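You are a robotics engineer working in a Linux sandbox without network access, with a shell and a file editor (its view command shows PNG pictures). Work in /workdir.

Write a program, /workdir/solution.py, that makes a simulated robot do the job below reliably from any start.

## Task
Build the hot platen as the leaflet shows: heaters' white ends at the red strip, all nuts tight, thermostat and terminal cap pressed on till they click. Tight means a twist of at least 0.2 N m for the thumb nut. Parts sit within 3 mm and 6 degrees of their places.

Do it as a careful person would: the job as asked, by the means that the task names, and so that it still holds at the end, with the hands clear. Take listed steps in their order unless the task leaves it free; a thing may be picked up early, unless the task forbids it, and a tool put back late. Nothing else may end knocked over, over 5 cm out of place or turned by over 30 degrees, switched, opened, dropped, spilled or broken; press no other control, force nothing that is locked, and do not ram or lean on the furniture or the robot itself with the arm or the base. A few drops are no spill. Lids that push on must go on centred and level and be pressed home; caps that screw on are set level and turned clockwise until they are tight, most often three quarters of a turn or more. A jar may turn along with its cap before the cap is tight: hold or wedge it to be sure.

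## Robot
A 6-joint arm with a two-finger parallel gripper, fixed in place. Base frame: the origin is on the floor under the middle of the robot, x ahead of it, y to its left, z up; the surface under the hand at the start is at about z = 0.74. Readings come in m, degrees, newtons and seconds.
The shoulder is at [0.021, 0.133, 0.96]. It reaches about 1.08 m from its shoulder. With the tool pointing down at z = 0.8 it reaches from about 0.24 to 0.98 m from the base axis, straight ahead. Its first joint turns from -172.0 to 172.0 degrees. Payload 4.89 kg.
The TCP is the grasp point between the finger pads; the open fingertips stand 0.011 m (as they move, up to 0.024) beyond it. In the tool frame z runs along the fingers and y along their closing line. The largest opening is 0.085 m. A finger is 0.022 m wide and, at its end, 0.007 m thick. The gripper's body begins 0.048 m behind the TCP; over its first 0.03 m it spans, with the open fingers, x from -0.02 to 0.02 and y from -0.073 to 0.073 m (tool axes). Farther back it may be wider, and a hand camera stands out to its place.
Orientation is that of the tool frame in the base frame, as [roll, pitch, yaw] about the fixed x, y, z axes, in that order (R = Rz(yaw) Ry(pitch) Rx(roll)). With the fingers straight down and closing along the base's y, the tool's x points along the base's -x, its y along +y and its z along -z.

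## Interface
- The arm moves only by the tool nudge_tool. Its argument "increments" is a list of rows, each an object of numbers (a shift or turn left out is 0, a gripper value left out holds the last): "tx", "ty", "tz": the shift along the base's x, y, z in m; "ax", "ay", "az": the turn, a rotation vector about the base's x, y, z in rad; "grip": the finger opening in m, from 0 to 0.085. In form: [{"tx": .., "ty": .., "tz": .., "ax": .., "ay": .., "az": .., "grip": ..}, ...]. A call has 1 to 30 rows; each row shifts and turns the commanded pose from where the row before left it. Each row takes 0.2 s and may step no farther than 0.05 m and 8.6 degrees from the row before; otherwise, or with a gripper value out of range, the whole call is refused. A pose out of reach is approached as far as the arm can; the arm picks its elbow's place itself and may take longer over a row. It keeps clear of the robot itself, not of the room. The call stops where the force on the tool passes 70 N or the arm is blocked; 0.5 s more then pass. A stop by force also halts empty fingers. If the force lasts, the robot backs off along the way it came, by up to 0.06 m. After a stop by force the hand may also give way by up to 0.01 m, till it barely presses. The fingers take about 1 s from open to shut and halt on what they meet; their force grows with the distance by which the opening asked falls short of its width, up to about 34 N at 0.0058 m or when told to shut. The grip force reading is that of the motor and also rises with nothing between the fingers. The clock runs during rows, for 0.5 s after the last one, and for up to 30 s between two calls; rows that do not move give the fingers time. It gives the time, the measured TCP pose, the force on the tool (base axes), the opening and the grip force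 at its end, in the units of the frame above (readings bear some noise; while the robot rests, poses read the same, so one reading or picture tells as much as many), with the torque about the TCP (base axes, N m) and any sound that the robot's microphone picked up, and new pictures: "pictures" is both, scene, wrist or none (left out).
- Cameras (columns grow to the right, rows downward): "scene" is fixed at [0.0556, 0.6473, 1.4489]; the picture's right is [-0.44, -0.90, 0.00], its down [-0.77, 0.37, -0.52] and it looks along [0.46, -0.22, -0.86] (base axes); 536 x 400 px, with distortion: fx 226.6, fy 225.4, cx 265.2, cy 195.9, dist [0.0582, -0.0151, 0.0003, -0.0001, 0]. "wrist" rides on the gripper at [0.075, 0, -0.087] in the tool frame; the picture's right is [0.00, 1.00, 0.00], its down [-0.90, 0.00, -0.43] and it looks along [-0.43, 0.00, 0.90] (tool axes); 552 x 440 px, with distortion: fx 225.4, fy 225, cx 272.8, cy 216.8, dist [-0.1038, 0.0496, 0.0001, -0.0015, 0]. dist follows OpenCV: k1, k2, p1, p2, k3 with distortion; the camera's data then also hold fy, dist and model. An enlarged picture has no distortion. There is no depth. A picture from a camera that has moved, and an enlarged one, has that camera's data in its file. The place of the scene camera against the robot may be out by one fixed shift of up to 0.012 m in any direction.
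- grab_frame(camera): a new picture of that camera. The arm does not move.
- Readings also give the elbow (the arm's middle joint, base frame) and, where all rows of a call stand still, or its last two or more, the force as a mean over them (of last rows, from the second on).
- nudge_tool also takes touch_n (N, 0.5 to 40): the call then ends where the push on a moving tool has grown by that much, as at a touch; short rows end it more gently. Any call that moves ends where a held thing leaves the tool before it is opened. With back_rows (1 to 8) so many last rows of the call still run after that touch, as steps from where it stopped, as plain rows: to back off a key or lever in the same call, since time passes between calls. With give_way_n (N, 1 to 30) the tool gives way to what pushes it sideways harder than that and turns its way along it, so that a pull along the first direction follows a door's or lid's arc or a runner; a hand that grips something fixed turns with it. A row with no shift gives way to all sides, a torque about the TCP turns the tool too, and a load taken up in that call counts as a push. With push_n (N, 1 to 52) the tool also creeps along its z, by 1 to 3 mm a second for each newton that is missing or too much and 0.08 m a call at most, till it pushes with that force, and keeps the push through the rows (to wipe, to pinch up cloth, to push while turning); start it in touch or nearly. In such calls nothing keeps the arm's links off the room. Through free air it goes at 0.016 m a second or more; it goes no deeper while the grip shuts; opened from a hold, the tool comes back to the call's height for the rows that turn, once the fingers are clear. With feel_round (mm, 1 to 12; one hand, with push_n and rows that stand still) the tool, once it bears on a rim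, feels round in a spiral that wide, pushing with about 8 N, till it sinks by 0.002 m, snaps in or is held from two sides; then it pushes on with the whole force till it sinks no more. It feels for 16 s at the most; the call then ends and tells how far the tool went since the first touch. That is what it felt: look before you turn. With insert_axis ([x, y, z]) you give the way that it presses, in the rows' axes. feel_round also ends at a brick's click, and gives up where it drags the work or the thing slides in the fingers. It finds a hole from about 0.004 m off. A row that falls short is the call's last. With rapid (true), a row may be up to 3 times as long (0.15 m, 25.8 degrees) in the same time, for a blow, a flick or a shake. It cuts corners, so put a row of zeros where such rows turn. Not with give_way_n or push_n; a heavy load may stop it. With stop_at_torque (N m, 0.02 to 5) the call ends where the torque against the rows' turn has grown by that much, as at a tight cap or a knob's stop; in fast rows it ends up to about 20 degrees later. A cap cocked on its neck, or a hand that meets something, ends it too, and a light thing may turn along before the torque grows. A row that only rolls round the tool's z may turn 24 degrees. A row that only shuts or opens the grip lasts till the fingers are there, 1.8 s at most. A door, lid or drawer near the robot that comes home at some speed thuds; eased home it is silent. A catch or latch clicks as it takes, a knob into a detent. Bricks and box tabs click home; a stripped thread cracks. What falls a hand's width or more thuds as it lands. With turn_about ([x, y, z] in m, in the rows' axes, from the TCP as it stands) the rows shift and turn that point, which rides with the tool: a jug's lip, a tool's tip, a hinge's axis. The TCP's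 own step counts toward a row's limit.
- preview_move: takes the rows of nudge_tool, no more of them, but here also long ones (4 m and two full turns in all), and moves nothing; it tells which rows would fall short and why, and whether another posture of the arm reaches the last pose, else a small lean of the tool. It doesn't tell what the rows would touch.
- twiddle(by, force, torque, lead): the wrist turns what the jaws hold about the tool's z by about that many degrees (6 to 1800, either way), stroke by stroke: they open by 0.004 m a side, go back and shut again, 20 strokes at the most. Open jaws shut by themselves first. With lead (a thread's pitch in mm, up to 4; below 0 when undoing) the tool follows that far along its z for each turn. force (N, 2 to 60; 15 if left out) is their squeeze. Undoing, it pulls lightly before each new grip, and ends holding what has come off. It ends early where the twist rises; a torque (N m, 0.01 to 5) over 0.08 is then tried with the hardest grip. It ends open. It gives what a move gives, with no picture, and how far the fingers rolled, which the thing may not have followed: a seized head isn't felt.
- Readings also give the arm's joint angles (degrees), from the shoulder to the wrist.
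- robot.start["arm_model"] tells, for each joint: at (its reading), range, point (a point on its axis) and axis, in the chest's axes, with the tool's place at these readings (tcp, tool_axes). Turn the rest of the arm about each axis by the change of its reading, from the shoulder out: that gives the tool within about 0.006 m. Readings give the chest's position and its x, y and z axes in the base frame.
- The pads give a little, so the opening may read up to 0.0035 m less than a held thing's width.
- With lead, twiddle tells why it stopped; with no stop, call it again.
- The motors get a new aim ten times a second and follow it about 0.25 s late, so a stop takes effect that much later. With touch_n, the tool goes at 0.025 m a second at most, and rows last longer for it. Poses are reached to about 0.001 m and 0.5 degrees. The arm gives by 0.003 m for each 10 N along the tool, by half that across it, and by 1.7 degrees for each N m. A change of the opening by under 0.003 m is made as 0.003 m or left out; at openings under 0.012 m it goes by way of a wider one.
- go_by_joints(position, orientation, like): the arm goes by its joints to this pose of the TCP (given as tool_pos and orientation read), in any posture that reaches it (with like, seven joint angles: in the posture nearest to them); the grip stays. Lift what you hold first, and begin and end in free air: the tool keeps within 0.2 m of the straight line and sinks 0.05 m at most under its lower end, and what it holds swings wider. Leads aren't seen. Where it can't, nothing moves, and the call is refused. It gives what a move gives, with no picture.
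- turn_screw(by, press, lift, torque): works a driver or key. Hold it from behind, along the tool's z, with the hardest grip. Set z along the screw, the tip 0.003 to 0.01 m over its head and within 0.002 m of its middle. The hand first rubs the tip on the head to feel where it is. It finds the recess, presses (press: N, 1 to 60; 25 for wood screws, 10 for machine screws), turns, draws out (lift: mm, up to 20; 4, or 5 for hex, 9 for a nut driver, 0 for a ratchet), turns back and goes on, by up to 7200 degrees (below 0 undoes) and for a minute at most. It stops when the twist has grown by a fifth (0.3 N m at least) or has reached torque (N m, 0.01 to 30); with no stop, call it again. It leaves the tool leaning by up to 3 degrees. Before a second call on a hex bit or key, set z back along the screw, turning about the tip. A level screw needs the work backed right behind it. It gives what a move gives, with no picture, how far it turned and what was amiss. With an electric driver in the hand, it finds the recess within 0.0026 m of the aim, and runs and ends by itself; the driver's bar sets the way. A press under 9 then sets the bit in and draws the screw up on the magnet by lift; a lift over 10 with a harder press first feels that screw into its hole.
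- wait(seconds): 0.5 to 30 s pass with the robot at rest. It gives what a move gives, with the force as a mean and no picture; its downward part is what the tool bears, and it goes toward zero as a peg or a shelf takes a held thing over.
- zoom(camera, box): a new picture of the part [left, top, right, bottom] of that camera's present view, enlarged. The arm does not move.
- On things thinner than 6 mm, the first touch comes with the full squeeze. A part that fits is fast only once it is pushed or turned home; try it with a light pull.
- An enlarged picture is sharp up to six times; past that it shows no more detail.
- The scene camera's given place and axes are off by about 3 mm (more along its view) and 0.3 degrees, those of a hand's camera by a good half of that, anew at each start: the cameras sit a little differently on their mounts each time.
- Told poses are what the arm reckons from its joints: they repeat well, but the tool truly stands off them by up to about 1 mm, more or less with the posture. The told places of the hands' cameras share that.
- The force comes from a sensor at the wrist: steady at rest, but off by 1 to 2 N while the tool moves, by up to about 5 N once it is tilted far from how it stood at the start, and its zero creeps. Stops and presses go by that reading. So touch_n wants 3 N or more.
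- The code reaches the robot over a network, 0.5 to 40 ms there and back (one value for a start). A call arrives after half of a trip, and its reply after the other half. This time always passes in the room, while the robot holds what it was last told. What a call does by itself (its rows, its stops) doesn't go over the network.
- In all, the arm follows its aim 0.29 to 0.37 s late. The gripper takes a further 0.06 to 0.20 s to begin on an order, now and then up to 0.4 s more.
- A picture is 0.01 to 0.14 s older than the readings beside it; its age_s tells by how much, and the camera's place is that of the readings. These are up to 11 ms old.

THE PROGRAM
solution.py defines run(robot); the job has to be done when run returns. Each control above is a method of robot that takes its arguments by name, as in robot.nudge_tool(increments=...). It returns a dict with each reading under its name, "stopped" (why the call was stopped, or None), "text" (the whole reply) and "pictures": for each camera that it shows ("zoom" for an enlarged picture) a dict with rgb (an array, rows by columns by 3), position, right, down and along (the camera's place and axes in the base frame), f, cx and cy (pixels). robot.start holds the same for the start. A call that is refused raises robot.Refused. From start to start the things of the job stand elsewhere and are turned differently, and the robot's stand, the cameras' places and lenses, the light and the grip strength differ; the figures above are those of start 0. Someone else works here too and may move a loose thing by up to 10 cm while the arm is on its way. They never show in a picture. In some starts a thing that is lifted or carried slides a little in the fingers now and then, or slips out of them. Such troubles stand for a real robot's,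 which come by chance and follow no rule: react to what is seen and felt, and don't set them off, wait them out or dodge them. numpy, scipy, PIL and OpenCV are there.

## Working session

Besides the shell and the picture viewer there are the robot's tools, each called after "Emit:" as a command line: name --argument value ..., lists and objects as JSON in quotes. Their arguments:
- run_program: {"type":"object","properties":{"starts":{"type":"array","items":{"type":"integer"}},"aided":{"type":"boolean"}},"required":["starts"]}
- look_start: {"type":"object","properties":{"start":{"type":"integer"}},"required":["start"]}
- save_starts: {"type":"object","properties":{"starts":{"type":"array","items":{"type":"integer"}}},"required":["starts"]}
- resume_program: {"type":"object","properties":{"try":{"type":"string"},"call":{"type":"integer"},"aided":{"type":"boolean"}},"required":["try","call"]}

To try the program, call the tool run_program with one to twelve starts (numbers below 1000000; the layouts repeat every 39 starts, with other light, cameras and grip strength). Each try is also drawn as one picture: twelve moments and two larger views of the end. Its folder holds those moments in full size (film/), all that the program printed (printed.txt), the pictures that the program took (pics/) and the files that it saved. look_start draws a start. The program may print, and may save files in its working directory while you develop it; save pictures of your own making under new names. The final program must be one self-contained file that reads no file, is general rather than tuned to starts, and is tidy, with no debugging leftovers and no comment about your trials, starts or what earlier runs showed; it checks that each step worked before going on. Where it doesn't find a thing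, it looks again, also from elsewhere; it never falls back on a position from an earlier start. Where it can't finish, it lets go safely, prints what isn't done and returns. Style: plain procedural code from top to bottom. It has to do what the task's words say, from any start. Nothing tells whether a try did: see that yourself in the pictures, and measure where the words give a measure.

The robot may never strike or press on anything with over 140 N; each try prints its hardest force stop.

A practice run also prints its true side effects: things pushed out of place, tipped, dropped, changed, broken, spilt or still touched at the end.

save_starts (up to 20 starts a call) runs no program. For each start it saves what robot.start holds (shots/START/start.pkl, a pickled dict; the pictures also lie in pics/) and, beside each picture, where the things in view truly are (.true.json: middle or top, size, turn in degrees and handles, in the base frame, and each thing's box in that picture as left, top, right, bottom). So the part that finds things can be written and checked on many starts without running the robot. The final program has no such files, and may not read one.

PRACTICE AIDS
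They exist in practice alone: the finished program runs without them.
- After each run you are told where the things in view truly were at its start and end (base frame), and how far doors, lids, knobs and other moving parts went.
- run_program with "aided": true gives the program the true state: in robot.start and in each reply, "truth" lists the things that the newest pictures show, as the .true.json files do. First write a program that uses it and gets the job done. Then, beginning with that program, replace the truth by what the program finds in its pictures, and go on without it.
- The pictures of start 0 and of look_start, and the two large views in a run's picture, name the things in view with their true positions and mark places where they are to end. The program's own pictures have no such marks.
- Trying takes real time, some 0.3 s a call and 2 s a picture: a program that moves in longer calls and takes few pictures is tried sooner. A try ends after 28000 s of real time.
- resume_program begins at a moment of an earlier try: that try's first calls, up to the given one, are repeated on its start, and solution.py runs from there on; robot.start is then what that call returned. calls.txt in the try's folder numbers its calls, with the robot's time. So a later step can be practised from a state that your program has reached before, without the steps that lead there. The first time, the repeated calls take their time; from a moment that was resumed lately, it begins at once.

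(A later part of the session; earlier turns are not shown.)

Emit:
run_program --starts '[38,77,116,155,33,72]' --aided true

```text
start 38: the program ran to its end; ended at 1669 s after 657 calls; force stops 0; side effects: none; picture: runs/059_start38/film.png
truly, at the start (base frame, m): cartridge heater middle [0.56, -0.319, 0.758], turned 63.0 degrees; cartridge heater middle [0.605, -0.196, 0.758], turned 91.0 degrees; cartridge heater middle [0.604, -0.16, 0.758], turned 91.0 degrees; cartridge heater middle [0.603, -0.124, 0.758], turned 91.0 degrees; heat sensor middle [0.918, 0.013, 0.754], turned 156.0 degrees; copper clamp bar middle [0.886, -0.142, 0.745], turned 101.0 degrees; insulating block middle [0.645, -0.484, 0.746], turned -162.0 degrees; copper clamp bar middle [0.812, -0.192, 0.745], turned 91.0 degrees; insulating block middle [0.514, -0.345, 0.746], turned -144.0 degrees; platen cover middle [0.733, 0.451, 0.767], turned 118.0 degrees; white spacer middle [0.577, 0.111, 0.747], turned -36.0 degrees; white spacer middle [0.625, 0.262, 0.747], turned -117.0 degrees; white spacer middle [0.567, 0.154, 0.747], turned 157.0 degrees; safety thermostat middle [0.636, 0.18, 0.749], turned 12.0 degrees; terminal cap middle [0.771, 0.16, 0.749], turned 63.0 degrees; thumb nut middle [0.845, 0.073, 0.747], turned -64.0 degrees
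truly, at the end (base frame, m): platen cover middle [0.73, 0.03, 0.808], turned -90.0 degrees; terminal cap middle [0.673, 0.031, 0.817], turned 48.0 degrees; thumb nut middle [0.677, -0.042, 0.815], turned -176.0 degrees; thumb nut middle [0.782, 0.102, 0.815], turned 49.0 degrees; thumb nut middle [0.678, 0.102, 0.815], turned -44.0 degrees; thumb nut middle [0.781, -0.042, 0.815], turned -8.0 degrees; heater plate middle [0.73, 0.03, 0.78], turned 90.0 degrees; sensor stand middle [0.595, -0.01, 0.75], turned 90.0 degrees; heater stand middle [0.605, -0.178, 0.749], turned 91.0 degrees; leaflet middle [0.388, -0.005, 0.873], turned 91.0 degrees
The platen is built.

start 77: the program ran to its end; ended at 1707 s after 660 calls; force stops 0; side effects: none; picture: runs/059_start77/film.png
truly, at the start (base frame, m): cartridge heater middle [0.56, -0.319, 0.758], turned 63.0 degrees; cartridge heater middle [0.605, -0.196, 0.758], turned 91.0 degrees; cartridge heater middle [0.604, -0.16, 0.758], turned 91.0 degrees; cartridge heater middle [0.603, -0.124, 0.758], turned 91.0 degrees; heat sensor middle [0.918, 0.013, 0.754], turned 156.0 degrees; copper clamp bar middle [0.886, -0.142, 0.745], turned 101.0 degrees; insulating block middle [0.645, -0.484, 0.746], turned -162.0 degrees; copper clamp bar middle [0.812, -0.192, 0.745], turned 91.0 degrees; insulating block middle [0.514, -0.345, 0.746], turned -144.0 degrees; platen cover middle [0.733, 0.451, 0.767], turned 117.0 degrees; white spacer middle [0.577, 0.11, 0.747], turned -36.0 degrees; white spacer middle [0.898, 0.209, 0.747], turned 167.0 degrees; white spacer middle [0.625, 0.261, 0.747], turned -117.0 degrees; white spacer middle [0.567, 0.154, 0.747], turned 157.0 degrees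; safety thermostat middle [0.636, 0.18, 0.749], turned 12.0 degrees; terminal cap middle [0.771, 0.159, 0.749], turned 63.0 degrees
truly, at the end (base frame, m): platen cover middle [0.729, 0.03, 0.808], turned -90.0 degrees; terminal cap middle [0.673, 0.031, 0.817], turned -13.0 degrees; thumb nut middle [0.781, -0.043, 0.815], turned -113.0 degrees; thumb nut middle [0.677, -0.042, 0.815], turned -84.0 degrees; thumb nut middle [0.678, 0.102, 0.815], turned -44.0 degrees; thumb nut middle [0.782, 0.101, 0.815], turned 45.0 degrees; heater plate middle [0.73, 0.03, 0.78], turned 90.0 degrees; sensor stand middle [0.595, -0.01, 0.75], turned 90.0 degrees; heater stand middle [0.604, -0.178, 0.749], turned 91.0 degrees; leaflet middle [0.388, -0.005, 0.873], turned 91.0 degrees
The platen is built.

start 116: the program ran to its end; ended at 1667 s after 656 calls; force stops 0; side effects: none; picture: runs/059_start116/film.png
truly, at the start (base frame, m): cartridge heater middle [0.56, -0.319, 0.758], turned 63.0 degrees; cartridge heater middle [0.605, -0.196, 0.758], turned 91.0 degrees; cartridge heater middle [0.604, -0.16, 0.758], turned 91.0 degrees; cartridge heater middle [0.603, -0.124, 0.758], turned 91.0 degrees; heat sensor middle [0.918, 0.013, 0.754], turned 156.0 degrees; copper clamp bar middle [0.886, -0.142, 0.745], turned 101.0 degrees; insulating block middle [0.645, -0.484, 0.746], turned -162.0 degrees; copper clamp bar middle [0.812, -0.192, 0.745], turned 91.0 degrees; insulating block middle [0.514, -0.345, 0.746], turned -144.0 degrees; platen cover middle [0.733, 0.451, 0.767], turned 117.0 degrees; white spacer middle [0.577, 0.11, 0.747], turned -36.0 degrees; white spacer middle [0.898, 0.209, 0.747], turned 167.0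 degrees; white spacer middle [0.625, 0.261, 0.747], turned -117.0 degrees; white spacer middle [0.567, 0.154, 0.747], turned 157.0 degrees; safety thermostat middle [0.636, 0.18, 0.749], turned 12.0 degrees; terminal cap middle [0.771, 0.159, 0.749], turned 63.0 degrees
truly, at the end (base frame, m): platen cover middle [0.729, 0.03, 0.808], turned 90.0 degrees; terminal cap middle [0.674, 0.03, 0.822], turned -12.0 degrees; thumb nut middle [0.678, 0.102, 0.815], turned -87.0 degrees; thumb nut middle [0.782, 0.102, 0.815], turned 50.0 degrees; thumb nut middle [0.678, -0.042, 0.815], turned 51.0 degrees; thumb nut middle [0.782, -0.042, 0.815], turned -10.0 degrees; heater plate middle [0.73, 0.03, 0.78], turned 90.0 degrees; sensor stand middle [0.595, -0.01, 0.75], turned 90.0 degrees; heater stand middle [0.604, -0.178, 0.749], turned 91.0 degrees; leaflet middle [0.388, -0.005, 0.873], turned 91.0 degrees
The platen is built.

start 155: the program ran to its end; ended at 1655 s after 665 calls; force stops 0; side effects: none; picture: runs/059_start155/film.png
truly, at the start (base frame, m): cartridge heater middle [0.56, -0.319, 0.758], turned 63.0 degrees; cartridge heater middle [0.605, -0.196, 0.758], turned 91.0 degrees; cartridge heater middle [0.604, -0.16, 0.758], turned 91.0 degrees; cartridge heater middle [0.603, -0.124, 0.758], turned 91.0 degrees; heat sensor middle [0.918, 0.013, 0.754], turned 156.0 degrees; copper clamp bar middle [0.886, -0.142, 0.745], turned 101.0 degrees; insulating block middle [0.645, -0.484, 0.746], turned -162.0 degrees; copper clamp bar middle [0.812, -0.192, 0.745], turned 91.0 degrees; insulating block middle [0.514, -0.345, 0.746], turned -144.0 degrees; platen cover middle [0.733, 0.451, 0.767], turned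 117.0 degrees; white spacer middle [0.577, 0.11, 0.747], turned -36.0 degrees; white spacer middle [0.898, 0.209, 0.747], turned 167.0 degrees; white spacer middle [0.625, 0.261, 0.747], turned -117.0 degrees; white spacer middle [0.567, 0.154, 0.747], turned 157.0 degrees; safety thermostat middle [0.636, 0.18, 0.749], turned 12.0 degrees; terminal cap middle [0.771, 0.159, 0.749], turned 63.0 degrees
truly, at the end (base frame, m): platen cover middle [0.73, 0.03, 0.808], turned -90.0 degrees; terminal cap middle [0.675, 0.031, 0.817], turned -12.0 degrees; thumb nut middle [0.782, 0.102, 0.815], turned -32.0 degrees; thumb nut middle [0.678, -0.042, 0.815], turned -85.0 degrees; thumb nut middle [0.678, 0.102, 0.815], turned -43.0 degrees; thumb nut middle [0.782, -0.042, 0.815], turned -12.0 degrees; heater plate middle [0.73, 0.03, 0.78], turned 90.0 degrees; sensor stand middle [0.595, -0.01, 0.75], turned 90.0 degrees; heater stand middle [0.604, -0.178, 0.749], turned 91.0 degrees; leaflet middle [0.388, -0.005, 0.873], turned 91.0 degrees
The platen is built.

start 33: the program ran to its end; ended at 1812 s after 713 calls; force stops 0; side effects: none; picture: runs/059_start33/film.png
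truly, at the start (base frame, m): cartridge heater middle [0.74, 0.029, 0.758], turned -90.0 degrees; cartridge heater middle [0.74, -0.007, 0.758], turned -90.0 degrees; cartridge heater middle [0.74, -0.043, 0.758], turned -90.0 degrees; cartridge heater middle [0.74, -0.079, 0.758], turned -90.0 degrees; heat sensor middle [0.894, -0.322, 0.754], turned 110.0 degrees; copper clamp bar middle [0.491, -0.169, 0.745], turned -66.0 degrees; insulating block middle [0.763, 0.124, 0.746], turned -170.0 degrees; copper clamp bar middle [0.556, 0.015, 0.745], turned 54.0 degrees; insulating block middle [0.572, 0.21, 0.746], turned -15.0 degrees; platen cover middle [0.817, -0.596, 0.767], turned 0.0 degrees; white spacer middle [0.609, -0.342, 0.747], turned -115.0 degrees; white spacer middle [0.502, -0.376, 0.747], turned 124.0 degrees; white spacer middle [0.863, -0.07, 0.747], turned 22.0 degrees; white spacer middle [0.794, -0.432, 0.747], turned -8.0 degrees; safety thermostat middle [0.795, -0.281, 0.749], turned 176.0 degrees; terminal cap middle [0.625, -0.511, 0.749], turned 124.0 degrees
truly, at the end (base frame, m): platen cover middle [0.67, -0.228, 0.808], turned -90.0 degrees; terminal cap middle [0.725, -0.227, 0.822], turned 165.0 degrees; thumb nut middle [0.617, -0.157, 0.816], turned 104.0 degrees; thumb nut middle [0.619, -0.301, 0.816], turned 84.0 degrees; thumb nut middle [0.723, -0.3, 0.815], turned -82.0 degrees; thumb nut middle [0.721, -0.156, 0.815], turned 58.0 degrees; heater plate middle [0.67, -0.229, 0.78], turned -89.0 degrees; sensor stand middle [0.805, -0.19, 0.75], turned -90.0 degrees; heater stand middle [0.74, -0.025, 0.749], turned -90.0 degrees; leaflet middle [1.021, -0.202, 0.873], turned -91.0 degrees
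The platen is built.

start 72: the program ran to its end; ended at 1641 s after 659 calls; force stops 0; side effects: none; picture: runs/059_start72/film.png
truly, at the start (base frame, m): cartridge heater middle [0.74, 0.029, 0.758], turned -90.0 degrees; cartridge heater middle [0.74, -0.007, 0.758], turned -90.0 degrees; cartridge heater middle [0.74, -0.043, 0.758], turned -90.0 degrees; cartridge heater middle [0.74, -0.079, 0.758], turned -90.0 degrees; heat sensor middle [0.894, -0.322, 0.754], turned 110.0 degrees; copper clamp bar middle [0.491, -0.169, 0.745], turned -66.0 degrees; insulating block middle [0.763, 0.124, 0.746], turned -170.0 degrees; copper clamp bar middle [0.556, 0.014, 0.745], turned 54.0 degrees; insulating block middle [0.572, 0.21, 0.746], turned -15.0 degrees; platen cover middle [0.817, -0.596, 0.767], turned 0.0 degrees; white spacer middle [0.609, -0.343, 0.747], turned -115.0 degrees; white spacer middle [0.502, -0.376, 0.747], turned 124.0 degrees; white spacer middle [0.863, -0.07, 0.747], turned 22.0 degrees; white spacer middle [0.794, -0.432, 0.747], turned -8.0 degrees; safety thermostat middle [0.795, -0.281, 0.749], turned 176.0 degrees; terminal cap middle [0.625, -0.511, 0.749], turned 124.0 degrees
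truly, at the end (base frame, m): platen cover middle [0.671, -0.229, 0.808], turned -90.0 degrees; terminal cap middle [0.726, -0.23, 0.822], turned 138.0 degrees; thumb nut middle [0.618, -0.157, 0.815], turned -96.0 degrees; thumb nut middle [0.617, -0.301, 0.815], turned -95.0 degrees; thumb nut middle [0.722, -0.158, 0.815], turned -16.0 degrees; thumb nut middle [0.721, -0.302, 0.815], turned -28.0 degrees; heater plate middle [0.67, -0.23, 0.78], turned -90.0 degrees; sensor stand middle [0.805, -0.19, 0.75], turned -90.0 degrees; heater stand middle [0.74, -0.025, 0.749], turned -90.0 degrees; leaflet middle [1.021, -0.202, 0.873], turned -91.0 degrees
The platen is built.
```

```bash
cd /workdir && python sm.py 059 220; for s in 38 116; do echo == $s; awk '/> inspect cover/{f=1} f{print} /> inspect nut/{if(f)exit}' runs/059_start$s/log.txt | cut -c1-210; done; awk '/> inspect cap/{f=1} f{print}' runs/059_start38/log.txt | cut -c1-200
```

```text
== 059_start33 1812 c713 p197 END 20 | The platen is built.
   165s p36 heater NO: LEFT THE@c105
  1279s p160 nut NO: LEFT THE@c577
  1743s p185 cap NO: refitNO 0.00@p186 TAKEFAIL@p186
== 059_start38 1670 c657 p184 END 20 | The platen is built.
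   127s p33 heater ok: cr5
  1611s p174 cap ok: press_on_top
== 059_start72 1641 c659 p183 END 20 | The platen is built.
   337s p64 bar NO: refitNO 0.03@p65 TAKEFAIL@p65
== 059_start77 1707 c660 p183 END 20 | The platen is built.
  1645s p175 cap ok: press_on_top
== 059_start116 1667 c656 p179 END 20 | The platen is built.
   124s p33 heater ok: cr5
== 059_start155 1655 c665 p181 END 20 | The platen is built.
  1602s p173 cap ok: press_on_top
== 38
   702 c426 p126 > inspect cover [732 453 783]
   706 c428 p127  sightings ({}) cover -> (([734 453 783],0)) 
   708 c430 p128  identify ([732.6 452.1 739.9 -0.1 -0.1 -62.6],0.939)
   708 c430 p128  identify ([732.6 452.1 739.9 -0.1 -0.1 -62.6],0.939)
   708 c430 p128 inspect  -> ([732.6 452.1 740. 0. 0. -62.6],({},{})) 
   708 c430 p128     vs truth [-0.4  1.1  0.5] tilt 0 0.0
   708 c430 p128 > add_part cover [732.6 452.1 740. 0. 0. -62.6] ({},{})
   708 c430 p128  plan_grasp  -> (3.22,[ 732.6 452.1 798.6 -180.  0. -135. ],0,[ 729.7 31. 839.8 -180. -0. 17.5]) 
   716 c434 p129   refit d[-0.3 0.2 -0.1 0.1 0. -0. ] best 0.89 of 3
   716 c434 p129       vs truth [-0.4  1.4  0.4] tilt 0 0.1
   721 c437 p129  take  -> [ 0.1 0. 58.2 -179.9 -0. -72.6] 
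   733 c442 p130   measure_held [ 0.5 -0. 58.1 -179.9 -0. -72.6] d[ 0.1 -0.4 0.1 0. 0. -0.1] best 0.88 of 3
   733 c442 p130       vs truth [-0.1  1.1  0.3] tilt 0 0.3
   733 c442 p130   aim_at [0. 0. 0. 0. 0. 0.] best 0.00 of 0
   737 c445 p130  line_up  -> ([ 0.5 -0. 58.1 -179.9 -0. -72.6],[ 729.1 30.8 839.3 -180. -0.1 17.4]) 
   737 c445 p130  start [ 0.1 0.1 16.8 179.7 -0.1 17.4]
   741 c447 p130  lower  -> True 
   743 c450 p131       drift [-0.17  0.01 -0.22] [ 0.21 -0.01  0.03]
   743 c450 p131   offset_in_seat cover (0,0,41,0) 0 -> [ 0.3 -0.3 -0.5 0. -0.2 0. ] 
   743 c450 p131   offset_in_seat  best 0.85 of 3
   743 c450 p131       vs truth [0.  1.2 0.2] tilt 0 0.2
   743 c450 p131  finish  -> True 
   743 c450 p131 add_part  -> True 
   743 c450 p131 sightings ({},{},{},{},{},{}) nut -> (([849 146 752],0),([772 225 752],0),([843  74 752],0),([712 154 752],0),([803  48 816],0),([802  76 816],0)) 
   743 c450 p131 > inspect nut [849 146 752]
== 116
   712 c435 p126 > inspect cover [735 453 783]
   717 c437 p127  sightings ({}) cover -> (([734 452 783],0)) 
   719 c439 p128  identify ([733.8 451.6 740.6 -0.2 -0.1 117.2],0.958)
   719 c439 p128  identify ([733.8 451.6 740.6 0.2 0.1 -62.8],0.911)
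   719 c439 p128 inspect  -> ([733.8 451.6 740. 0. 0. 117.2],({},{})) 
   719 c439 p128     vs truth [0.8 0.6 0.5] tilt 0 0.0
   719 c439 p128 > add_part cover [733.8 451.6 740. 0. 0. 117.2] ({},{})
   719 c439 p128  plan_grasp  -> (1.27,[ 733.8 451.6 798.6 -180.  0. -165. ],0,[729.8 29.7 839.9 180. -0. 167.5]) 
   727 c443 p129      drift [-0.36  0.04  0.43] [ 0.04 -0.01 -0.03]
   727 c443 p129   refit d[ 0.1 0.5 0.7 -0. 0. -0. ] best 1.00 of 3
   727 c443 p129       vs truth [0.4 0.5 1.2] tilt 0 0.0
   732 c446 p129  take  -> [ 0. -0. 59.1 -180. -0.1 77.9] 
   744 c451 p130   measure_held [ 0.1 0. 59.1 179.9 -0.1 77.9] d[ 0.1 0.1 -0. -0.1 0. 0. ] best 0.98 of 3
   744 c451 p130       vs truth [-0.4  0.2  0.4] tilt 0 0.1
   744 c451 p130   aim_at [0. 0. 0. 0. 0. 0.] best 0.00 of 0
   749 c455 p130  line_up  -> ([ 0.1 0. 59.1 179.9 -0.1 77.9],[730. 29.5 840.5 179.9 -0.1 167.6]) 
   749 c455 p130  start [ -0.2 0.2 16.8 179.9 0. 167.7]
   753 c457 p130  lower  -> True 
   755 c460 p131   offset_in_seat cover (0,0,41,0) 0 -> [ 0.4 -0.3 0.2 0. 0. 0.1] 
   755 c460 p131   offset_in_seat  best 0.92 of 3
   755 c460 p131       vs truth [0.1 0.1 1.1] tilt 0 0.0
   755 c460 p131  finish  -> True 
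   755 c460 p131 add_part  -> True 
   755 c460 p131 sightings ({},{},{},{},{},{}) nut -> (([853 145 752],0),([776 224 752],0),([716 154 752],0),([846  73 752],0),([805  76 816],0),([806  48 816],0)) 
   755 c460 p131 > inspect nut [853 145 752]
  1600 c605 p171 > inspect cap [769 163 752]
  1604 c607 p172     drift [-0.3   0.32  0.45] [ 0.04 -0.09  0.13]
  1604 c607 p172  sightings ({}) cap -> (([810 211 752],0)) 
  1606 c609 p173  sightings ({}) cap -> (([811 212 752],0)) 
  1611 c613 p174  identify ([810.8 211.5 739.6 -0.2 -0.1 0. ],1)
  1611 c613 p174  identify ([810.8 211.5 739.7 -0.3 -0.1 0. ],1)
  1611 c613 p174 inspect  -> ([810.8 211.5 740. 0. 0. 0. ],({},{})) 
  1611 c613 p174     vs truth [-0.2  1.5  0. ] tilt 0 0.0
  1611 c613 p174 > add_part cap [810.8 211.5 740. 0. 0. 0. ] ({},{})
  1611 c613 p174  plan_grasp  -> (1.22,[810.8 211.5 769.2 180. 0. 180. ],0,[674.2 31.5 842.4 180. 0. 164.8]) 
  1620 c617 p175   refit d[ 0.1 -0.2 0.1 0. 0. -0. ] best 1.00 of 3
  1620 c617 p175       vs truth [-0.2  1.4  0.1] tilt 0 0.0
  1625 c620 p175  take  -> [ -0.2 -0. 29.5 180. -0.1 0. ] 
  1631 c622 p176      drift [0.04 0.43 0.23] [-0.05  0.02  0.11]
  1631 c622 p176   measure_held [ -0.2 0.2 29.5 -180. -0.1 0. ] d[-0. -0.2 0.1 0. -0. -0. ] best 0.97 of 4
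  1631 c622 p176       vs truth [0.1 1.  0.4] tilt 0 0.2
  1631 c623 p177   track_base [ 0.1 -0.4 -0. 0. 0. 0. ] best 0.78 of 1
  1631 c624 p178   aim_at [0. 0. 0. 0. 0. 0.] best 0.22 of 1
  1634 c626 p178  line_up  -> ([ -0.2 0.2 29.5 -180. -0.1 0. ],[674.4 31.5 842.7 180. -0.1 164.8]) 
  1634 c626 p178  start [ -0.2 0.2 13. 179.8 0.1 164.8]
  1637 c628 p178  lower  -> True 
  1639 c629 p178    . nudge_tool {'push_n': 20} [ 0.   0.4 -5.7] F [-4.7, 0.8, 20.6] [-2.88, 0.88, 14.58] 0.0238   
  1641 c631 p178    . nudge_tool {'push_n': 32} [  1.1   0.  -11.2] F [-0.6, 1.0, 26.7] [-3.04, 1.06, 21.8] 0.0238   
  1646 c636 p179   track_base [-0.2 0.2 -0. -0. 0. -0. ] best 0.76 of 1
  1646 c637 p180   offset_in_seat cap (0,55,73,0) 0.003 -> [ 0.7 0.3 -4.6 -0.7 0.4 0. ] 
  1646 c637 p180   offset_in_seat  best 0.83 of 3
  1646 c637 p180       vs truth [-0.   1.2  0.7] tilt 0 0.8
  1651 c640 p180      . nudge_tool {'touch_n': 5} [-0.9  0.5  6.9] F [0.0, 0.0, 1.5]  0.0   stopped in row 5: the force on the tool changed by as much as was asked; th
  1653 c641 p180      . nudge_tool {'push_n': 25} [-0.8  0.5  6.7] F [-4.7, 0.6, 24.0] [-4.19, 0.64, 20.91] 0.0   
  1656 c644 p180      . nudge_tool {'push_n': 38} [-0.6  0.4  6.6] F [-7.7, 1.1, 37.2] [-6.09, 0.88, 29.66] 0.0   
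  1657 c645 p180      . nudge_tool {} [0.1 0.8 6.8] F [1.6, 0.8, 6.9]  0.0   
  1660 c647 p180      . nudge_tool {'push_n': 52} [0.  0.9 6.3] F [-10.0, 0.9, 51.2] [-7.72, 1.04, 38.48] 0.0   
  1661 c648 p180      . nudge_tool {} [0.8 0.9 6.8] F [2.0, -0.3, 12.1]  0.0   
  1664 c651 p180   press_on_top  -> None 
  1664 c652 p181   track_base [-0. -0.3 -0. 0. -0. 0. ] best 0.77 of 1
  1668 c655 p183    track_base [ 0. -0. -0. 0. 0. -0.] best 0.80 of 1
  1668 c656 p184   offset_in_seat cap (0,55,73,0) 0.003 -> [ 1. 1. -4.2 -0.5 0.4 -0. ] 
  1668 c656 p184   offset_in_seat  best 0.87 of 4
  1668 c656 p184       vs truth [0.7 1.5 1.1] tilt 0 0.6
  1668 c656 p184  finish  -> True 
  1668 c656 p184 add_part  -> True 
  1670 c657 p184 END 20
```

```bash
cd /workdir && cat pq.py; python pq.py 059 4 0.6 38:127,128,131,184 116:127,128,131,179
```

```text
"""pq.py RUNPREFIX cols scale start:pic,pic start:pic ... -> pics/m1.png"""
import sys,glob,cv2,numpy as np
cols=int(sys.argv[2]); k=float(sys.argv[3]); ims=[]
for a in sys.argv[4:]:
    s,ps=a.split(':'); run='/workdir/runs/%s_start%s'%(sys.argv[1],s)
    fs=sorted(glob.glob(run+'/pics/*zoom*.png'),key=lambda f:int(f.split('/')[-1].split('_')[0]))
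    for n in ps.split(','):
        im=cv2.resize(cv2.imread(fs[int(n)-1]),(int(552*k),int(443*k)),interpolation=cv2.INTER_AREA); cv2.putText(im,s+':'+n,(4,18),0,.6,(0,255,255),2); ims.append(im)
while len(ims)%cols: ims.append(ims[0]*0)
cv2.imwrite('/workdir/pics/m1.png',np.vstack([np.hstack(ims[i:i+cols]) for i in range(0,len(ims),cols)]))
```

View /workdir/pics/m1.png

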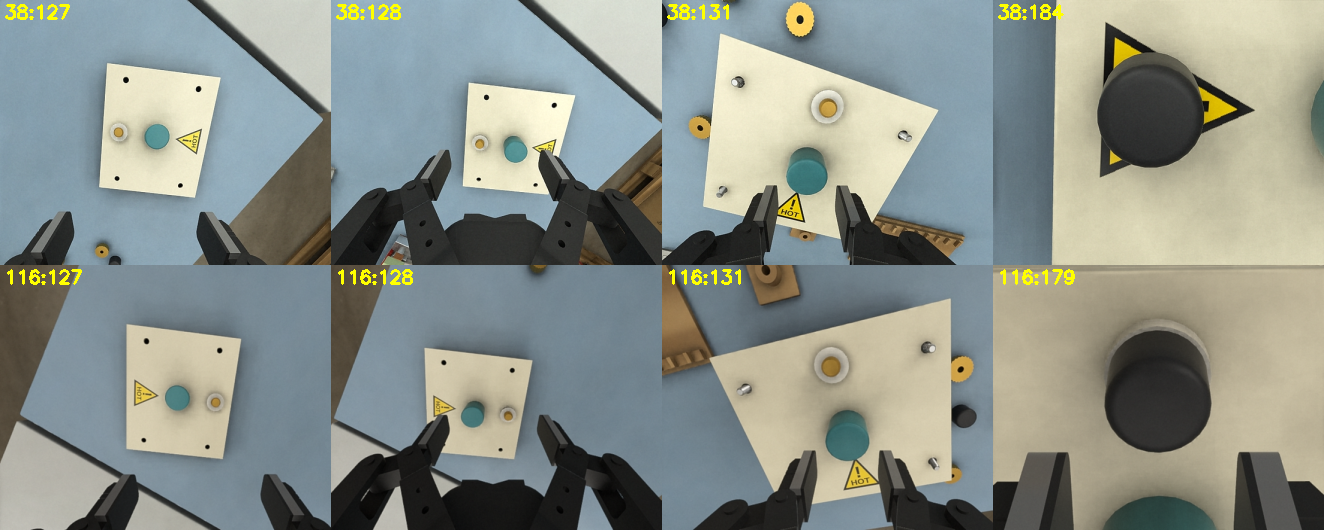

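```bash
cd /workdir && ls runs | sed 's/_start.*//' | sort | uniq -c | tr '\n' ' '; ls runs/*/cases.pkl | wc -l; ls kept | head; cat cs.py | head -40; df -h . | tail -1; python pq.py 058 8 0.3 38:$(seq -s, 97 152)
```

```text
      1 002       1 003       1 004       1 005       1 006       3 007       1 010       1 011       1 012       1 013      12 014       2 015       1 016       3 017       8 018      12 019       8 020      12 021      11 022       1 023       1 024       1 025       1 026       1 027       1 028       1 029       1 030       1 031       1 032       1 033       1 034       1 035       1 036       1 037       1 038       1 039       1 040      12 041      12 042       1 043       1 044      12 045      12 046       1 047      10 048      12 049       1 050       1 051       1 052       1 053      12 054       4 055       4 056      12 057      12 058       6 059 163
041_start39
041_start41
041_start42
041_start43
041_start44
041_start47
041_start48
041_start53
041_start54
041_start55
"""offline replay of saved cases with the current src"""
import glob,json,pickle,numpy as np,cv2
from PIL import Image
exec(''.join(open(f).read() for f in sorted(glob.glob('/workdir/src/*.py'))))
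np.set_printoptions(suppress=True,linewidth=220,precision=2)
def rundir(r): return sorted(glob.glob("/workdir/runs/%s*"%r),key=len)[0]
def picfiles(r): return sorted(glob.glob(rundir(r)+'/pics/*zoom*.png'),key=lambda f:int(f.split('/')[-1].split('_')[0]))
def cases(r): return pickle.load(open(rundir(r)+'/cases.pkl','rb'))
def restore(c):
    STATE.update(mount=c['mount'],mount_error=c['mount_error'],table_tint=c['tint'],placed=list(c['placed']),base=c['base'],tool=c['tool'],opening=c['opening'],load=c.get('load',np.zeros((0,3))),shoulder=c.get('shoulder',np.array([.06,0,.96])),setbacks=0,failed=[],leads=[],rejected=[])
    STATE.setdefault('hands',{k:hand_points(width_of(k)+6*MM) for k in SEATS})
def getview(r,n,opening=None):
    f=picfiles(r)[n-1]; c=json.load(open(f.replace('.png','.json'))); c['rgb']=np.array(Image.open(f).convert('RGB'))
    return make_wrist_view(c,STATE['opening'] if opening is None else opening)
def uselook(v):
    global look
    def look(*a): STATE['tool']=v['tool']; return v
def show(P): return np.round(np.r_[P[:3,3]*1e3,Rotation.from_matrix(P[:3,:3]).as_euler('xyz',degrees=True)],1)
def draw(view,items,k=1):
    im=cv2.resize(np.clip(view['image'],0,255).astype(np.uint8)[:,:,::-1],None,fx=k,fy=k,interpolation=cv2.INTER_CUBIC).copy()
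    for shapes,place in items:
        for s in shapes:
            e=find_edges(view,place,s,.0005) if s['tilts'][0]<=tilt_of(place)<s['tilts'][1] else None
            if e:
                for u,w in zip(project(view,carry(place,e['points'])),e['weights']): cv2.circle(im,tuple(int(x) for x in ((u+.5)*k-.5)*16),16,(255,0,255) if w>.3 else (0,255,255),-1,cv2.LINE_AA,4)
    return im
def grid(ims,cols,k=1,out='/workdir/pics/m1.png'):
    h=max(i.shape[0] for i in ims);w=max(i.shape[1] for i in ims)
    ims=[cv2.copyMakeBorder(i,0,h-i.shape[0],0,w-i.shape[1],cv2.BORDER_CONSTANT) for i in ims]
    while len(ims)%cols: ims.append(ims[0]*0)
    M=np.vstack([np.hstack(ims[i:i+cols]) for i in range(0,len(ims),cols)])
    cv2.imwrite(out,cv2.resize(M,None,fx=k,fy=k,interpolation=cv2.INTER_AREA))
/dev/vda        252G   11G   71G  14% /
```

View /workdir/pics/m1.png

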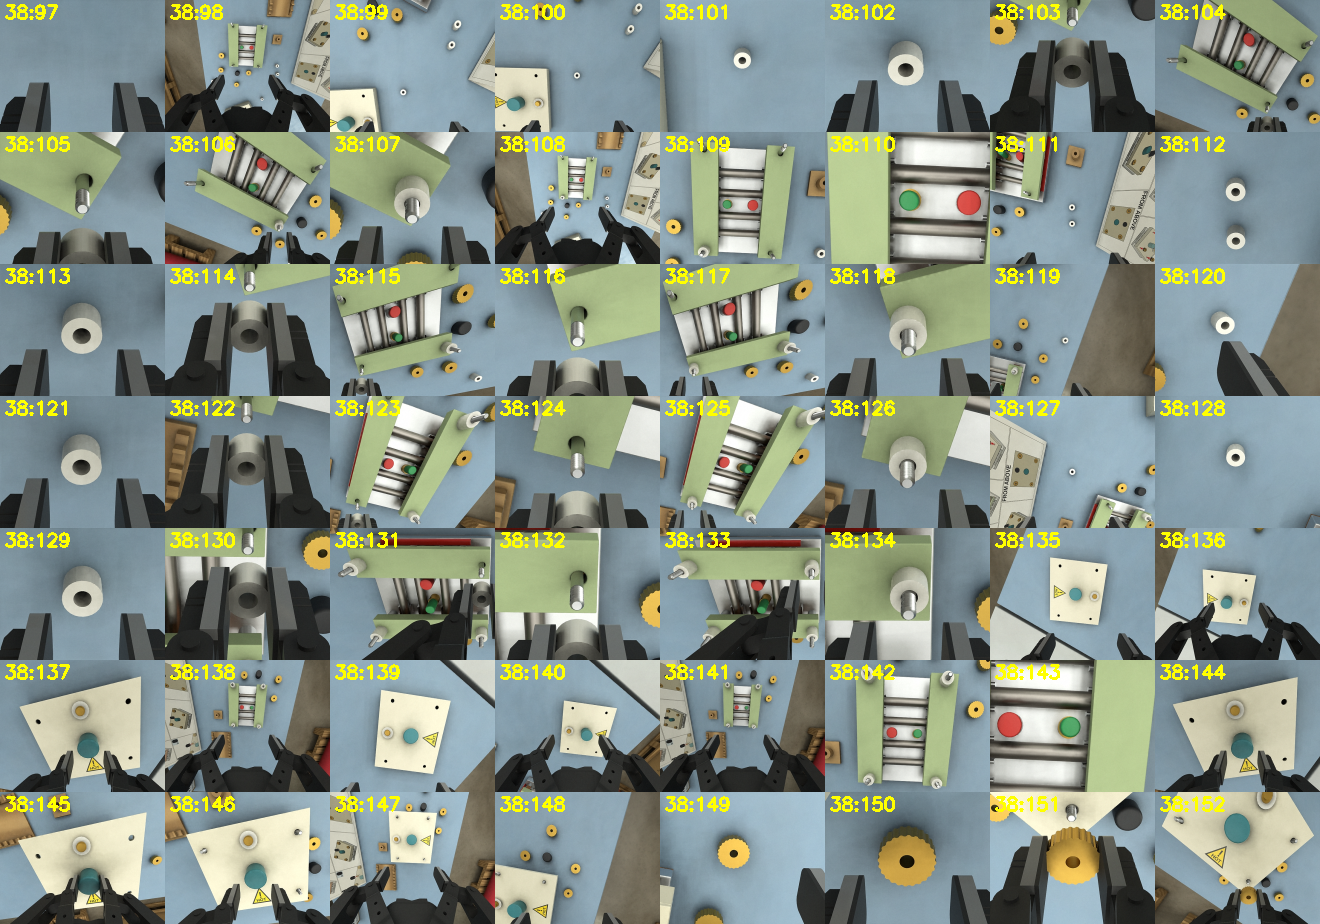

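```bash
cd /workdir && python - <<'E'
L=[l.split() for l in open('runs/058_start38/calls.txt')]
p=0;out=[];t0=0
for l in L:
    if l[3]=='zoom': p+=1; out.append('[p%d c%s]'%(p,l[0]))
    else: out.append('%.1f'%(float(l[1])-t0))
    t0=float(l[1])
s=' '.join(out); print(s[s.index('[p18 '):s.index('[p148 ')])
E
cat > solution.py <<'E'
def run(robot):
    print(robot.start["text"][:900])
E
```

```text
[p18 c37] 10.1 [p19 c39] 2.7 [p20 c41] 3.6 [p21 c43] 3.9 [p22 c45] 2.4 [p23 c47] 3.8 [p24 c49] 12.4 [p25 c51] 3.3 [p26 c53] 4.8 2.6 1.3 [p27 c57] 2.4 1.2 1.7 5.0 2.4 1.3 [p28 c64] [p29 c65] 1.7 1.2 1.4 1.9 1.2 1.2 1.1 1.6 [p30 c74] [p31 c75] 3.6 [p32 c77] 3.3 [p33 c79] 5.3 2.9 1.2 [p34 c83] 2.4 1.5 1.6 6.6 1.3 2.4 1.2 [p35 c91] [p36 c92] 1.7 1.3 1.4 1.4 1.9 1.6 1.2 1.7 1.6 [p37 c102] [p38 c103] 3.6 [p39 c105] 3.7 [p40 c107] 4.1 2.7 1.2 [p41 c111] 2.4 1.3 1.6 4.9 2.4 1.2 [p42 c118] [p43 c119] 1.7 1.3 1.8 1.2 1.3 1.0 1.6 [p44 c127] [p45 c128] 3.6 [p46 c130] 3.6 [p47 c132] 4.0 2.6 1.2 [p48 c136] 2.3 1.3 1.6 4.8 2.5 1.2 [p49 c143] [p50 c144] 1.7 1.2 1.5 1.4 1.4 1.5 1.8 1.2 1.3 1.8 1.7 [p51 c156] [p52 c157] 7.5 [p53 c159] 3.1 [p54 c161] 4.4 2.8 1.3 [p55 c165] 2.3 1.2 1.6 4.5 2.0 1.3 [p56 c172] [p57 c173] 1.7 1.2 1.7 1.1 1.9 0.8 1.7 1.6 [p58 c182] [p59 c183] 3.7 [p60 c185] 2.2 [p61 c187] 3.5 2.5 1.2 [p62 c191] 2.3 1.2 1.6 4.5 2.2 1.3 [p63 c198] [p64 c199] 1.7 1.3 1.4 1.4 1.5 1.4 1.8 1.3 1.6 1.6 [p65 c210] [p66 c211] 8.3 [p67 c213] 2.2 [p68 c215] 2.3 3.0 1.3 [p69 c219] 2.3 1.2 1.6 6.1 [p70 c224] [p71 c225] 1.7 1.2 1.4 1.5 1.8 4.2 1.6 1.7 [p72 c234] [p73 c235] 2.6 [p74 c237] 2.2 [p75 c239] 2.4 3.3 1.2 [p76 c243] 2.3 1.2 1.7 5.0 [p77 c248] [p78 c249] 1.7 1.2 1.5 1.4 1.4 1.5 1.8 3.9 1.0 1.6 [p79 c260] [p80 c261] 9.1 [p81 c263] 2.3 [p82 c265] 5.3 3.2 1.2 [p83 c269] 2.2 1.4 1.7 6.6 3.6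 [p84 c275] [p85 c276] 1.6 1.3 1.4 1.4 1.5 1.4 1.8 3.3 1.6 1.7 [p86 c287] [p87 c288] 3.3 [p88 c290] 2.2 [p89 c292] 6.5 3.2 1.2 [p90 c296] 2.2 1.9 1.6 6.6 2.9 [p91 c302] [p92 c303] 1.7 1.2 1.4 1.4 1.5 1.4 1.9 3.2 1.6 1.7 [p93 c314] [p94 c315] 3.6 [p95 c317] 2.3 [p96 c319] 3.8 3.0 1.2 [p97 c323] 3.6 [p98 c325] 3.0 [p99 c327] 2.1 [p100 c329] 2.3 [p101 c331] 4.1 3.1 1.2 [p102 c335] 2.3 1.2 1.7 5.4 1.2 2.1 [p103 c342] [p104 c343] [p105 c344] 1.7 1.2 1.8 1.9 1.2 1.5 1.0 1.6 [p106 c353] [p107 c354] 3.1 [p108 c356] [p109 c357] [p110 c358] 2.5 [p111 c360] 2.3 [p112 c362] 4.7 3.0 1.2 [p113 c366] 2.2 1.3 1.6 2.8 6.7 2.8 2.0 [p114 c374] [p115 c375] [p116 c376] 1.7 1.2 1.9 2.4 1.2 1.7 [p117 c383] [p118 c384] 3.0 [p119 c386] 2.3 [p120 c388] 3.7 3.1 1.2 [p121 c392] 2.3 1.2 1.7 6.4 3.4 2.1 [p122 c399] [p123 c400] [p124 c401] 1.7 1.2 1.5 1.4 1.4 1.5 1.8 2.4 1.7 1.6 [p125 c412] [p126 c413] 2.5 [p127 c415] 2.4 [p128 c417] 3.6 3.0 1.3 [p129 c421] 2.3 1.2 1.7 3.8 1.2 2.0 [p130 c428] [p131 c429] [p132 c430] 1.6 1.2 1.9 2.4 1.1 1.6 [p133 c437] [p134 c438] 5.4 [p135 c440] 2.1 [p136 c442] 4.3 1.9 1.2 [p137 c446] 2.3 1.4 1.6 1.4 1.6 4.1 [p138 c453] 3.7 [p139 c455] 2.1 [p140 c457] 3.8 [p141 c459] [p142 c460] [p143 c461] 4.0 1.8 1.3 [p144 c465] 2.3 1.2 1.6 6.7 2.0 1.9 1.2 [p145 c473] 1.7 1.3 1.4 1.4 1.9 1.4 1.0 1.7 [p146 c482] 3.5 [p147 c484] 3.4 
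```

Emit:
resume_program --try "058_start38" --call 449

```text
start 38: the program ran to its end; ended at 733 s after 0 calls; force stops 1, the hardest at 70 N; side effects: none; picture: runs/060_start38/film.png
truly, at the start (base frame, m): cartridge heater middle [0.56, -0.319, 0.758], turned 63.0 degrees; cartridge heater middle [0.605, -0.196, 0.758], turned 91.0 degrees; cartridge heater middle [0.604, -0.16, 0.758], turned 91.0 degrees; cartridge heater middle [0.603, -0.124, 0.758], turned 91.0 degrees; heat sensor middle [0.918, 0.013, 0.754], turned 156.0 degrees; copper clamp bar middle [0.886, -0.142, 0.745], turned 101.0 degrees; insulating block middle [0.645, -0.484, 0.746], turned -162.0 degrees; copper clamp bar middle [0.812, -0.192, 0.745], turned 91.0 degrees; insulating block middle [0.514, -0.345, 0.746], turned -144.0 degrees; platen cover middle [0.733, 0.451, 0.767], turned 118.0 degrees; white spacer middle [0.577, 0.111, 0.747], turned -36.0 degrees; white spacer middle [0.625, 0.262, 0.747], turned -117.0 degrees; white spacer middle [0.567, 0.154, 0.747], turned 157.0 degrees; safety thermostat middle [0.636, 0.18, 0.749], turned 12.0 degrees; terminal cap middle [0.771, 0.16, 0.749], turned 63.0 degrees; thumb nut middle [0.845, 0.073, 0.747], turned -64.0 degrees
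truly, at the end (base frame, m): cartridge heater middle [0.731, 0.049, 0.762], turned 90.0 degrees; cartridge heater middle [0.73, -0.017, 0.762], turned 90.0 degrees; cartridge heater middle [0.73, 0.013, 0.762], turned 90.0 degrees; cartridge heater middle [0.73, 0.078, 0.762], turned 90.0 degrees; heat sensor middle [0.75, 0.031, 0.771], turned 155.0 degrees; insulating block middle [0.678, 0.031, 0.785], turned -90.0 degrees; insulating block middle [0.782, 0.031, 0.785], turned -90.0 degrees; platen cover middle [0.733, 0.45, 0.767], turned 116.0 degrees; white spacer middle [0.783, -0.042, 0.798], turned -39.0 degrees; white spacer middle [0.678, -0.041, 0.798], turned 91.0 degrees; white spacer middle [0.783, 0.103, 0.798], turned -121.0 degrees; white spacer middle [0.678, 0.103, 0.798], turned 157.0 degrees; terminal cap middle [0.771, 0.16, 0.749], turned 63.0 degrees; thumb nut middle [0.851, 0.145, 0.747], turned 25.0 degrees; thumb nut middle [0.774, 0.223, 0.747], turned 37.0 degrees; heater plate middle [0.73, 0.03, 0.78], turned 90.0 degrees
clock: 732.9
tool_pos: [0.7333, 0.4523, 0.8294]
orientation: [180.0, 0.0, -165.0]
force: [0.2, -0.2, 0.3]
mean force: [-0.05, -0.47, 0.4]
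moment: [0.0, 0.04, 0.01]
gripper_width: 0.0
grip_force: 1.1
joint angles: [24.4, 52.4, 0.0, 59.7, 112.2, 90.0, 9.3]
elbow: [0.3641, 0.145, 1.219]
joints allow a turn about the tool's z of: [160.0, -180.0]
chest position: [0.0001, 0.0, 0.96]
chest axes: [[1.0, 0.0, 0.0], [0.0, 1.0, 0.0], [0.0, 0.0, 1.0]]
stops so far: 1, the hardest at 70 N
stopped in row 5: the held thing left the tool; the commanded pose is now the measured one
```

Emit:
resume_program --try "058_start38" --call 211

```text
start 38: the program ran to its end; ended at 337 s after 0 calls; force stops 1, the hardest at 70 N; side effects: none; picture: runs/061_start38/film.png
truly, at the start (base frame, m): cartridge heater middle [0.56, -0.319, 0.758], turned 63.0 degrees; cartridge heater middle [0.605, -0.196, 0.758], turned 91.0 degrees; cartridge heater middle [0.604, -0.16, 0.758], turned 91.0 degrees; cartridge heater middle [0.603, -0.124, 0.758], turned 91.0 degrees; heat sensor middle [0.918, 0.013, 0.754], turned 156.0 degrees; copper clamp bar middle [0.886, -0.142, 0.745], turned 101.0 degrees; insulating block middle [0.645, -0.484, 0.746], turned -162.0 degrees; copper clamp bar middle [0.812, -0.192, 0.745], turned 91.0 degrees; insulating block middle [0.514, -0.345, 0.746], turned -144.0 degrees; platen cover middle [0.733, 0.451, 0.767], turned 118.0 degrees; white spacer middle [0.577, 0.111, 0.747], turned -36.0 degrees; white spacer middle [0.625, 0.262, 0.747], turned -117.0 degrees; white spacer middle [0.567, 0.154, 0.747], turned 157.0 degrees; safety thermostat middle [0.636, 0.18, 0.749], turned 12.0 degrees; terminal cap middle [0.771, 0.16, 0.749], turned 63.0 degrees; thumb nut middle [0.845, 0.073, 0.747], turned -64.0 degrees
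truly, at the end (base frame, m): cartridge heater middle [0.731, 0.049, 0.762], turned 90.0 degrees; cartridge heater middle [0.73, -0.017, 0.762], turned 90.0 degrees; cartridge heater middle [0.73, 0.013, 0.762], turned 90.0 degrees; cartridge heater middle [0.73, 0.078, 0.762], turned 90.0 degrees; heat sensor middle [0.75, 0.031, 0.771], turned 155.0 degrees; copper clamp bar middle [0.886, -0.142, 0.745], turned 101.0 degrees; insulating block middle [0.645, -0.484, 0.746], turned -162.0 degrees; copper clamp bar middle [0.812, -0.192, 0.745], turned 91.0 degrees; insulating block middle [0.514, -0.345, 0.746], turned -144.0 degrees; platen cover middle [0.733, 0.451, 0.767], turned 118.0 degrees; white spacer middle [0.577, 0.111, 0.747], turned -36.0 degrees; white spacer middle [0.898, 0.209, 0.747], turned 167.0 degrees; white spacer middle [0.625, 0.262, 0.747], turned -117.0 degrees; white spacer middle [0.567, 0.154, 0.747], turned 157.0 degrees; safety thermostat middle [0.71, 0.03, 0.775], turned -3.0 degrees; terminal cap middle [0.771, 0.16, 0.749], turned 63.0 degrees
5.96 times; it has an f, cx and cy of its own
```

Emit:
resume_program --try "058_start38" --call 56

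```text
start 38: the program ran to its end; ended at 94 s after 0 calls; force stops 0; side effects: none; picture: runs/062_start38/film.png
truly, at the start (base frame, m): cartridge heater middle [0.56, -0.319, 0.758], turned 63.0 degrees; cartridge heater middle [0.605, -0.196, 0.758], turned 91.0 degrees; cartridge heater middle [0.604, -0.16, 0.758], turned 91.0 degrees; cartridge heater middle [0.603, -0.124, 0.758], turned 91.0 degrees; heat sensor middle [0.918, 0.013, 0.754], turned 156.0 degrees; copper clamp bar middle [0.886, -0.142, 0.745], turned 101.0 degrees; insulating block middle [0.645, -0.484, 0.746], turned -162.0 degrees; copper clamp bar middle [0.812, -0.192, 0.745], turned 91.0 degrees; insulating block middle [0.514, -0.345, 0.746], turned -144.0 degrees; platen cover middle [0.733, 0.451, 0.767], turned 118.0 degrees; white spacer middle [0.577, 0.111, 0.747], turned -36.0 degrees; white spacer middle [0.625, 0.262, 0.747], turned -117.0 degrees; white spacer middle [0.567, 0.154, 0.747], turned 157.0 degrees; safety thermostat middle [0.636, 0.18, 0.749], turned 12.0 degrees; terminal cap middle [0.771, 0.16, 0.749], turned 63.0 degrees; thumb nut middle [0.845, 0.073, 0.747], turned -64.0 degrees
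truly, at the end (base frame, m): cartridge heater middle [0.56, -0.319, 0.758], turned 63.0 degrees; cartridge heater middle [0.605, -0.196, 0.758], turned 91.0 degrees; cartridge heater middle [0.604, -0.16, 0.758], turned 91.0 degrees; cartridge heater middle [0.603, -0.124, 0.758], turned 91.0 degrees; heat sensor middle [0.918, 0.013, 0.754], turned 156.0 degrees; copper clamp bar middle [0.886, -0.142, 0.745], turned 101.0 degrees; insulating block middle [0.645, -0.484, 0.746], turned -162.0 degrees; copper clamp bar middle [0.812, -0.192, 0.745], turned 91.0 degrees; insulating block middle [0.514, -0.345, 0.746], turned -144.0 degrees; platen cover middle [0.733, 0.451, 0.767], turned 118.0 degrees; white spacer middle [0.577, 0.111, 0.747], turned -36.0 degrees; white spacer middle [0.567, 0.154, 0.747], turned 157.0 degrees; safety thermostat middle [0.636, 0.18, 0.749], turned 12.0 degrees; terminal cap middle [0.771, 0.16, 0.749], turned 63.0 degrees; thumb nut middle [0.845, 0.073, 0.747], turned -64.0 degrees; thumb nut middle [0.714, 0.153, 0.747], turned 68.0 degrees
clock: 93.8
tool_pos: [0.6037, -0.123, 0.8146]
orientation: [-179.8, 0.2, -178.7]
force: [-0.2, -0.4, 0.3]
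mean force: [0.07, -0.41, 0.15]
moment: [0.04, -0.02, 0.01]
gripper_width: 0.0191
grip_force: 0.0
joint angles: [-26.6, 24.6, 0.0, 113.2, 138.1, 90.1, -27.9]
elbow: [0.2211, -0.073, 1.347]
joints allow a turn about the tool's z of: [200.0, -140.0]
chest position: [0.0001, 0.0, 0.96]
chest axes: [[1.0, 0.0, 0.0], [0.0, 1.0, 0.0], [0.0, 0.0, 1.0]]
```

```bash
cd /workdir && python - <<'E'
for r in ('058','059'):
    L=[l.split() for l in open('runs/%s_start38/calls.txt'%r)]
    p=0;out=[];t0=0
    for l in L:
        if l[3]=='zoom': p+=1; out.append('[p%d c%s]'%(p,l[0]))
        else: out.append('%.1f'%(float(l[1])-t0))
        t0=float(l[1])
    s=' '.join(out); print(r,s[s.index('[p24 '):s.index('[p67 ')])
E
python pq.py 058 8 0.3 38:$(seq -s, 25 64)
```

```text
058 [p24 c49] 12.4 [p25 c51] 3.3 [p26 c53] 4.8 2.6 1.3 [p27 c57] 2.4 1.2 1.7 5.0 2.4 1.3 [p28 c64] [p29 c65] 1.7 1.2 1.4 1.9 1.2 1.2 1.1 1.6 [p30 c74] [p31 c75] 3.6 [p32 c77] 3.3 [p33 c79] 5.3 2.9 1.2 [p34 c83] 2.4 1.5 1.6 6.6 1.3 2.4 1.2 [p35 c91] [p36 c92] 1.7 1.3 1.4 1.4 1.9 1.6 1.2 1.7 1.6 [p37 c102] [p38 c103] 3.6 [p39 c105] 3.7 [p40 c107] 4.1 2.7 1.2 [p41 c111] 2.4 1.3 1.6 4.9 2.4 1.2 [p42 c118] [p43 c119] 1.7 1.3 1.8 1.2 1.3 1.0 1.6 [p44 c127] [p45 c128] 3.6 [p46 c130] 3.6 [p47 c132] 4.0 2.6 1.2 [p48 c136] 2.3 1.3 1.6 4.8 2.5 1.2 [p49 c143] [p50 c144] 1.7 1.2 1.5 1.4 1.4 1.5 1.8 1.2 1.3 1.8 1.7 [p51 c156] [p52 c157] 7.5 [p53 c159] 3.1 [p54 c161] 4.4 2.8 1.3 [p55 c165] 2.3 1.2 1.6 4.5 2.0 1.3 [p56 c172] [p57 c173] 1.7 1.2 1.7 1.1 1.9 0.8 1.7 1.6 [p58 c182] [p59 c183] 3.7 [p60 c185] 2.2 [p61 c187] 3.5 2.5 1.2 [p62 c191] 2.3 1.2 1.6 4.5 2.2 1.3 [p63 c198] [p64 c199] 1.7 1.3 1.4 1.4 1.5 1.4 1.8 1.3 1.6 1.6 [p65 c210] [p66 c211] 8.3 
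059 [p24 c49] 11.8 [p25 c51] 3.4 [p26 c53] 4.7 2.6 1.2 [p27 c57] 2.4 1.2 1.7 5.0 2.4 1.3 [p28 c64] [p29 c65] 1.7 1.2 1.5 1.4 1.8 1.3 1.2 1.6 1.7 [p30 c75] [p31 c76] 3.5 [p32 c78] 3.1 [p33 c80] 5.0 2.7 1.2 [p34 c84] 2.4 1.5 1.6 6.9 1.3 2.4 1.3 [p35 c92] [p36 c93] 1.6 1.3 1.4 1.5 1.4 1.4 1.9 1.2 1.2 1.7 1.6 [p37 c105] [p38 c106] 3.6 [p39 c108] 3.3 [p40 c110] 4.0 2.7 1.2 [p41 c114] 2.4 1.3 1.6 5.2 2.5 1.2 [p42 c121] [p43 c122] 1.7 1.2 1.4 1.9 1.2 1.3 1.0 1.6 [p44 c131] [p45 c132] 3.6 [p46 c134] 3.4 [p47 c136] 3.9 2.6 1.3 [p48 c140] 2.4 1.2 1.6 4.5 2.4 1.3 [p49 c147] [p50 c148] 1.7 1.2 1.8 1.3 1.2 1.7 1.6 [p51 c156] [p52 c157] 8.2 [p53 c159] 3.2 [p54 c161] 4.3 2.9 1.2 [p55 c165] 2.3 1.4 1.7 4.4 2.0 1.3 [p56 c172] [p57 c173] 1.6 1.3 1.6 1.2 1.8 0.9 0.8 1.7 1.6 [p58 c183] [p59 c184] 3.8 [p60 c186] 2.2 [p61 c188] 3.6 2.4 1.3 [p62 c192] 2.3 1.4 1.6 4.5 2.2 1.2 [p63 c199] [p64 c200] 1.7 1.2 1.5 1.4 1.4 1.9 1.2 1.1 1.6 [p65 c210] [p66 c211] 8.6 
```

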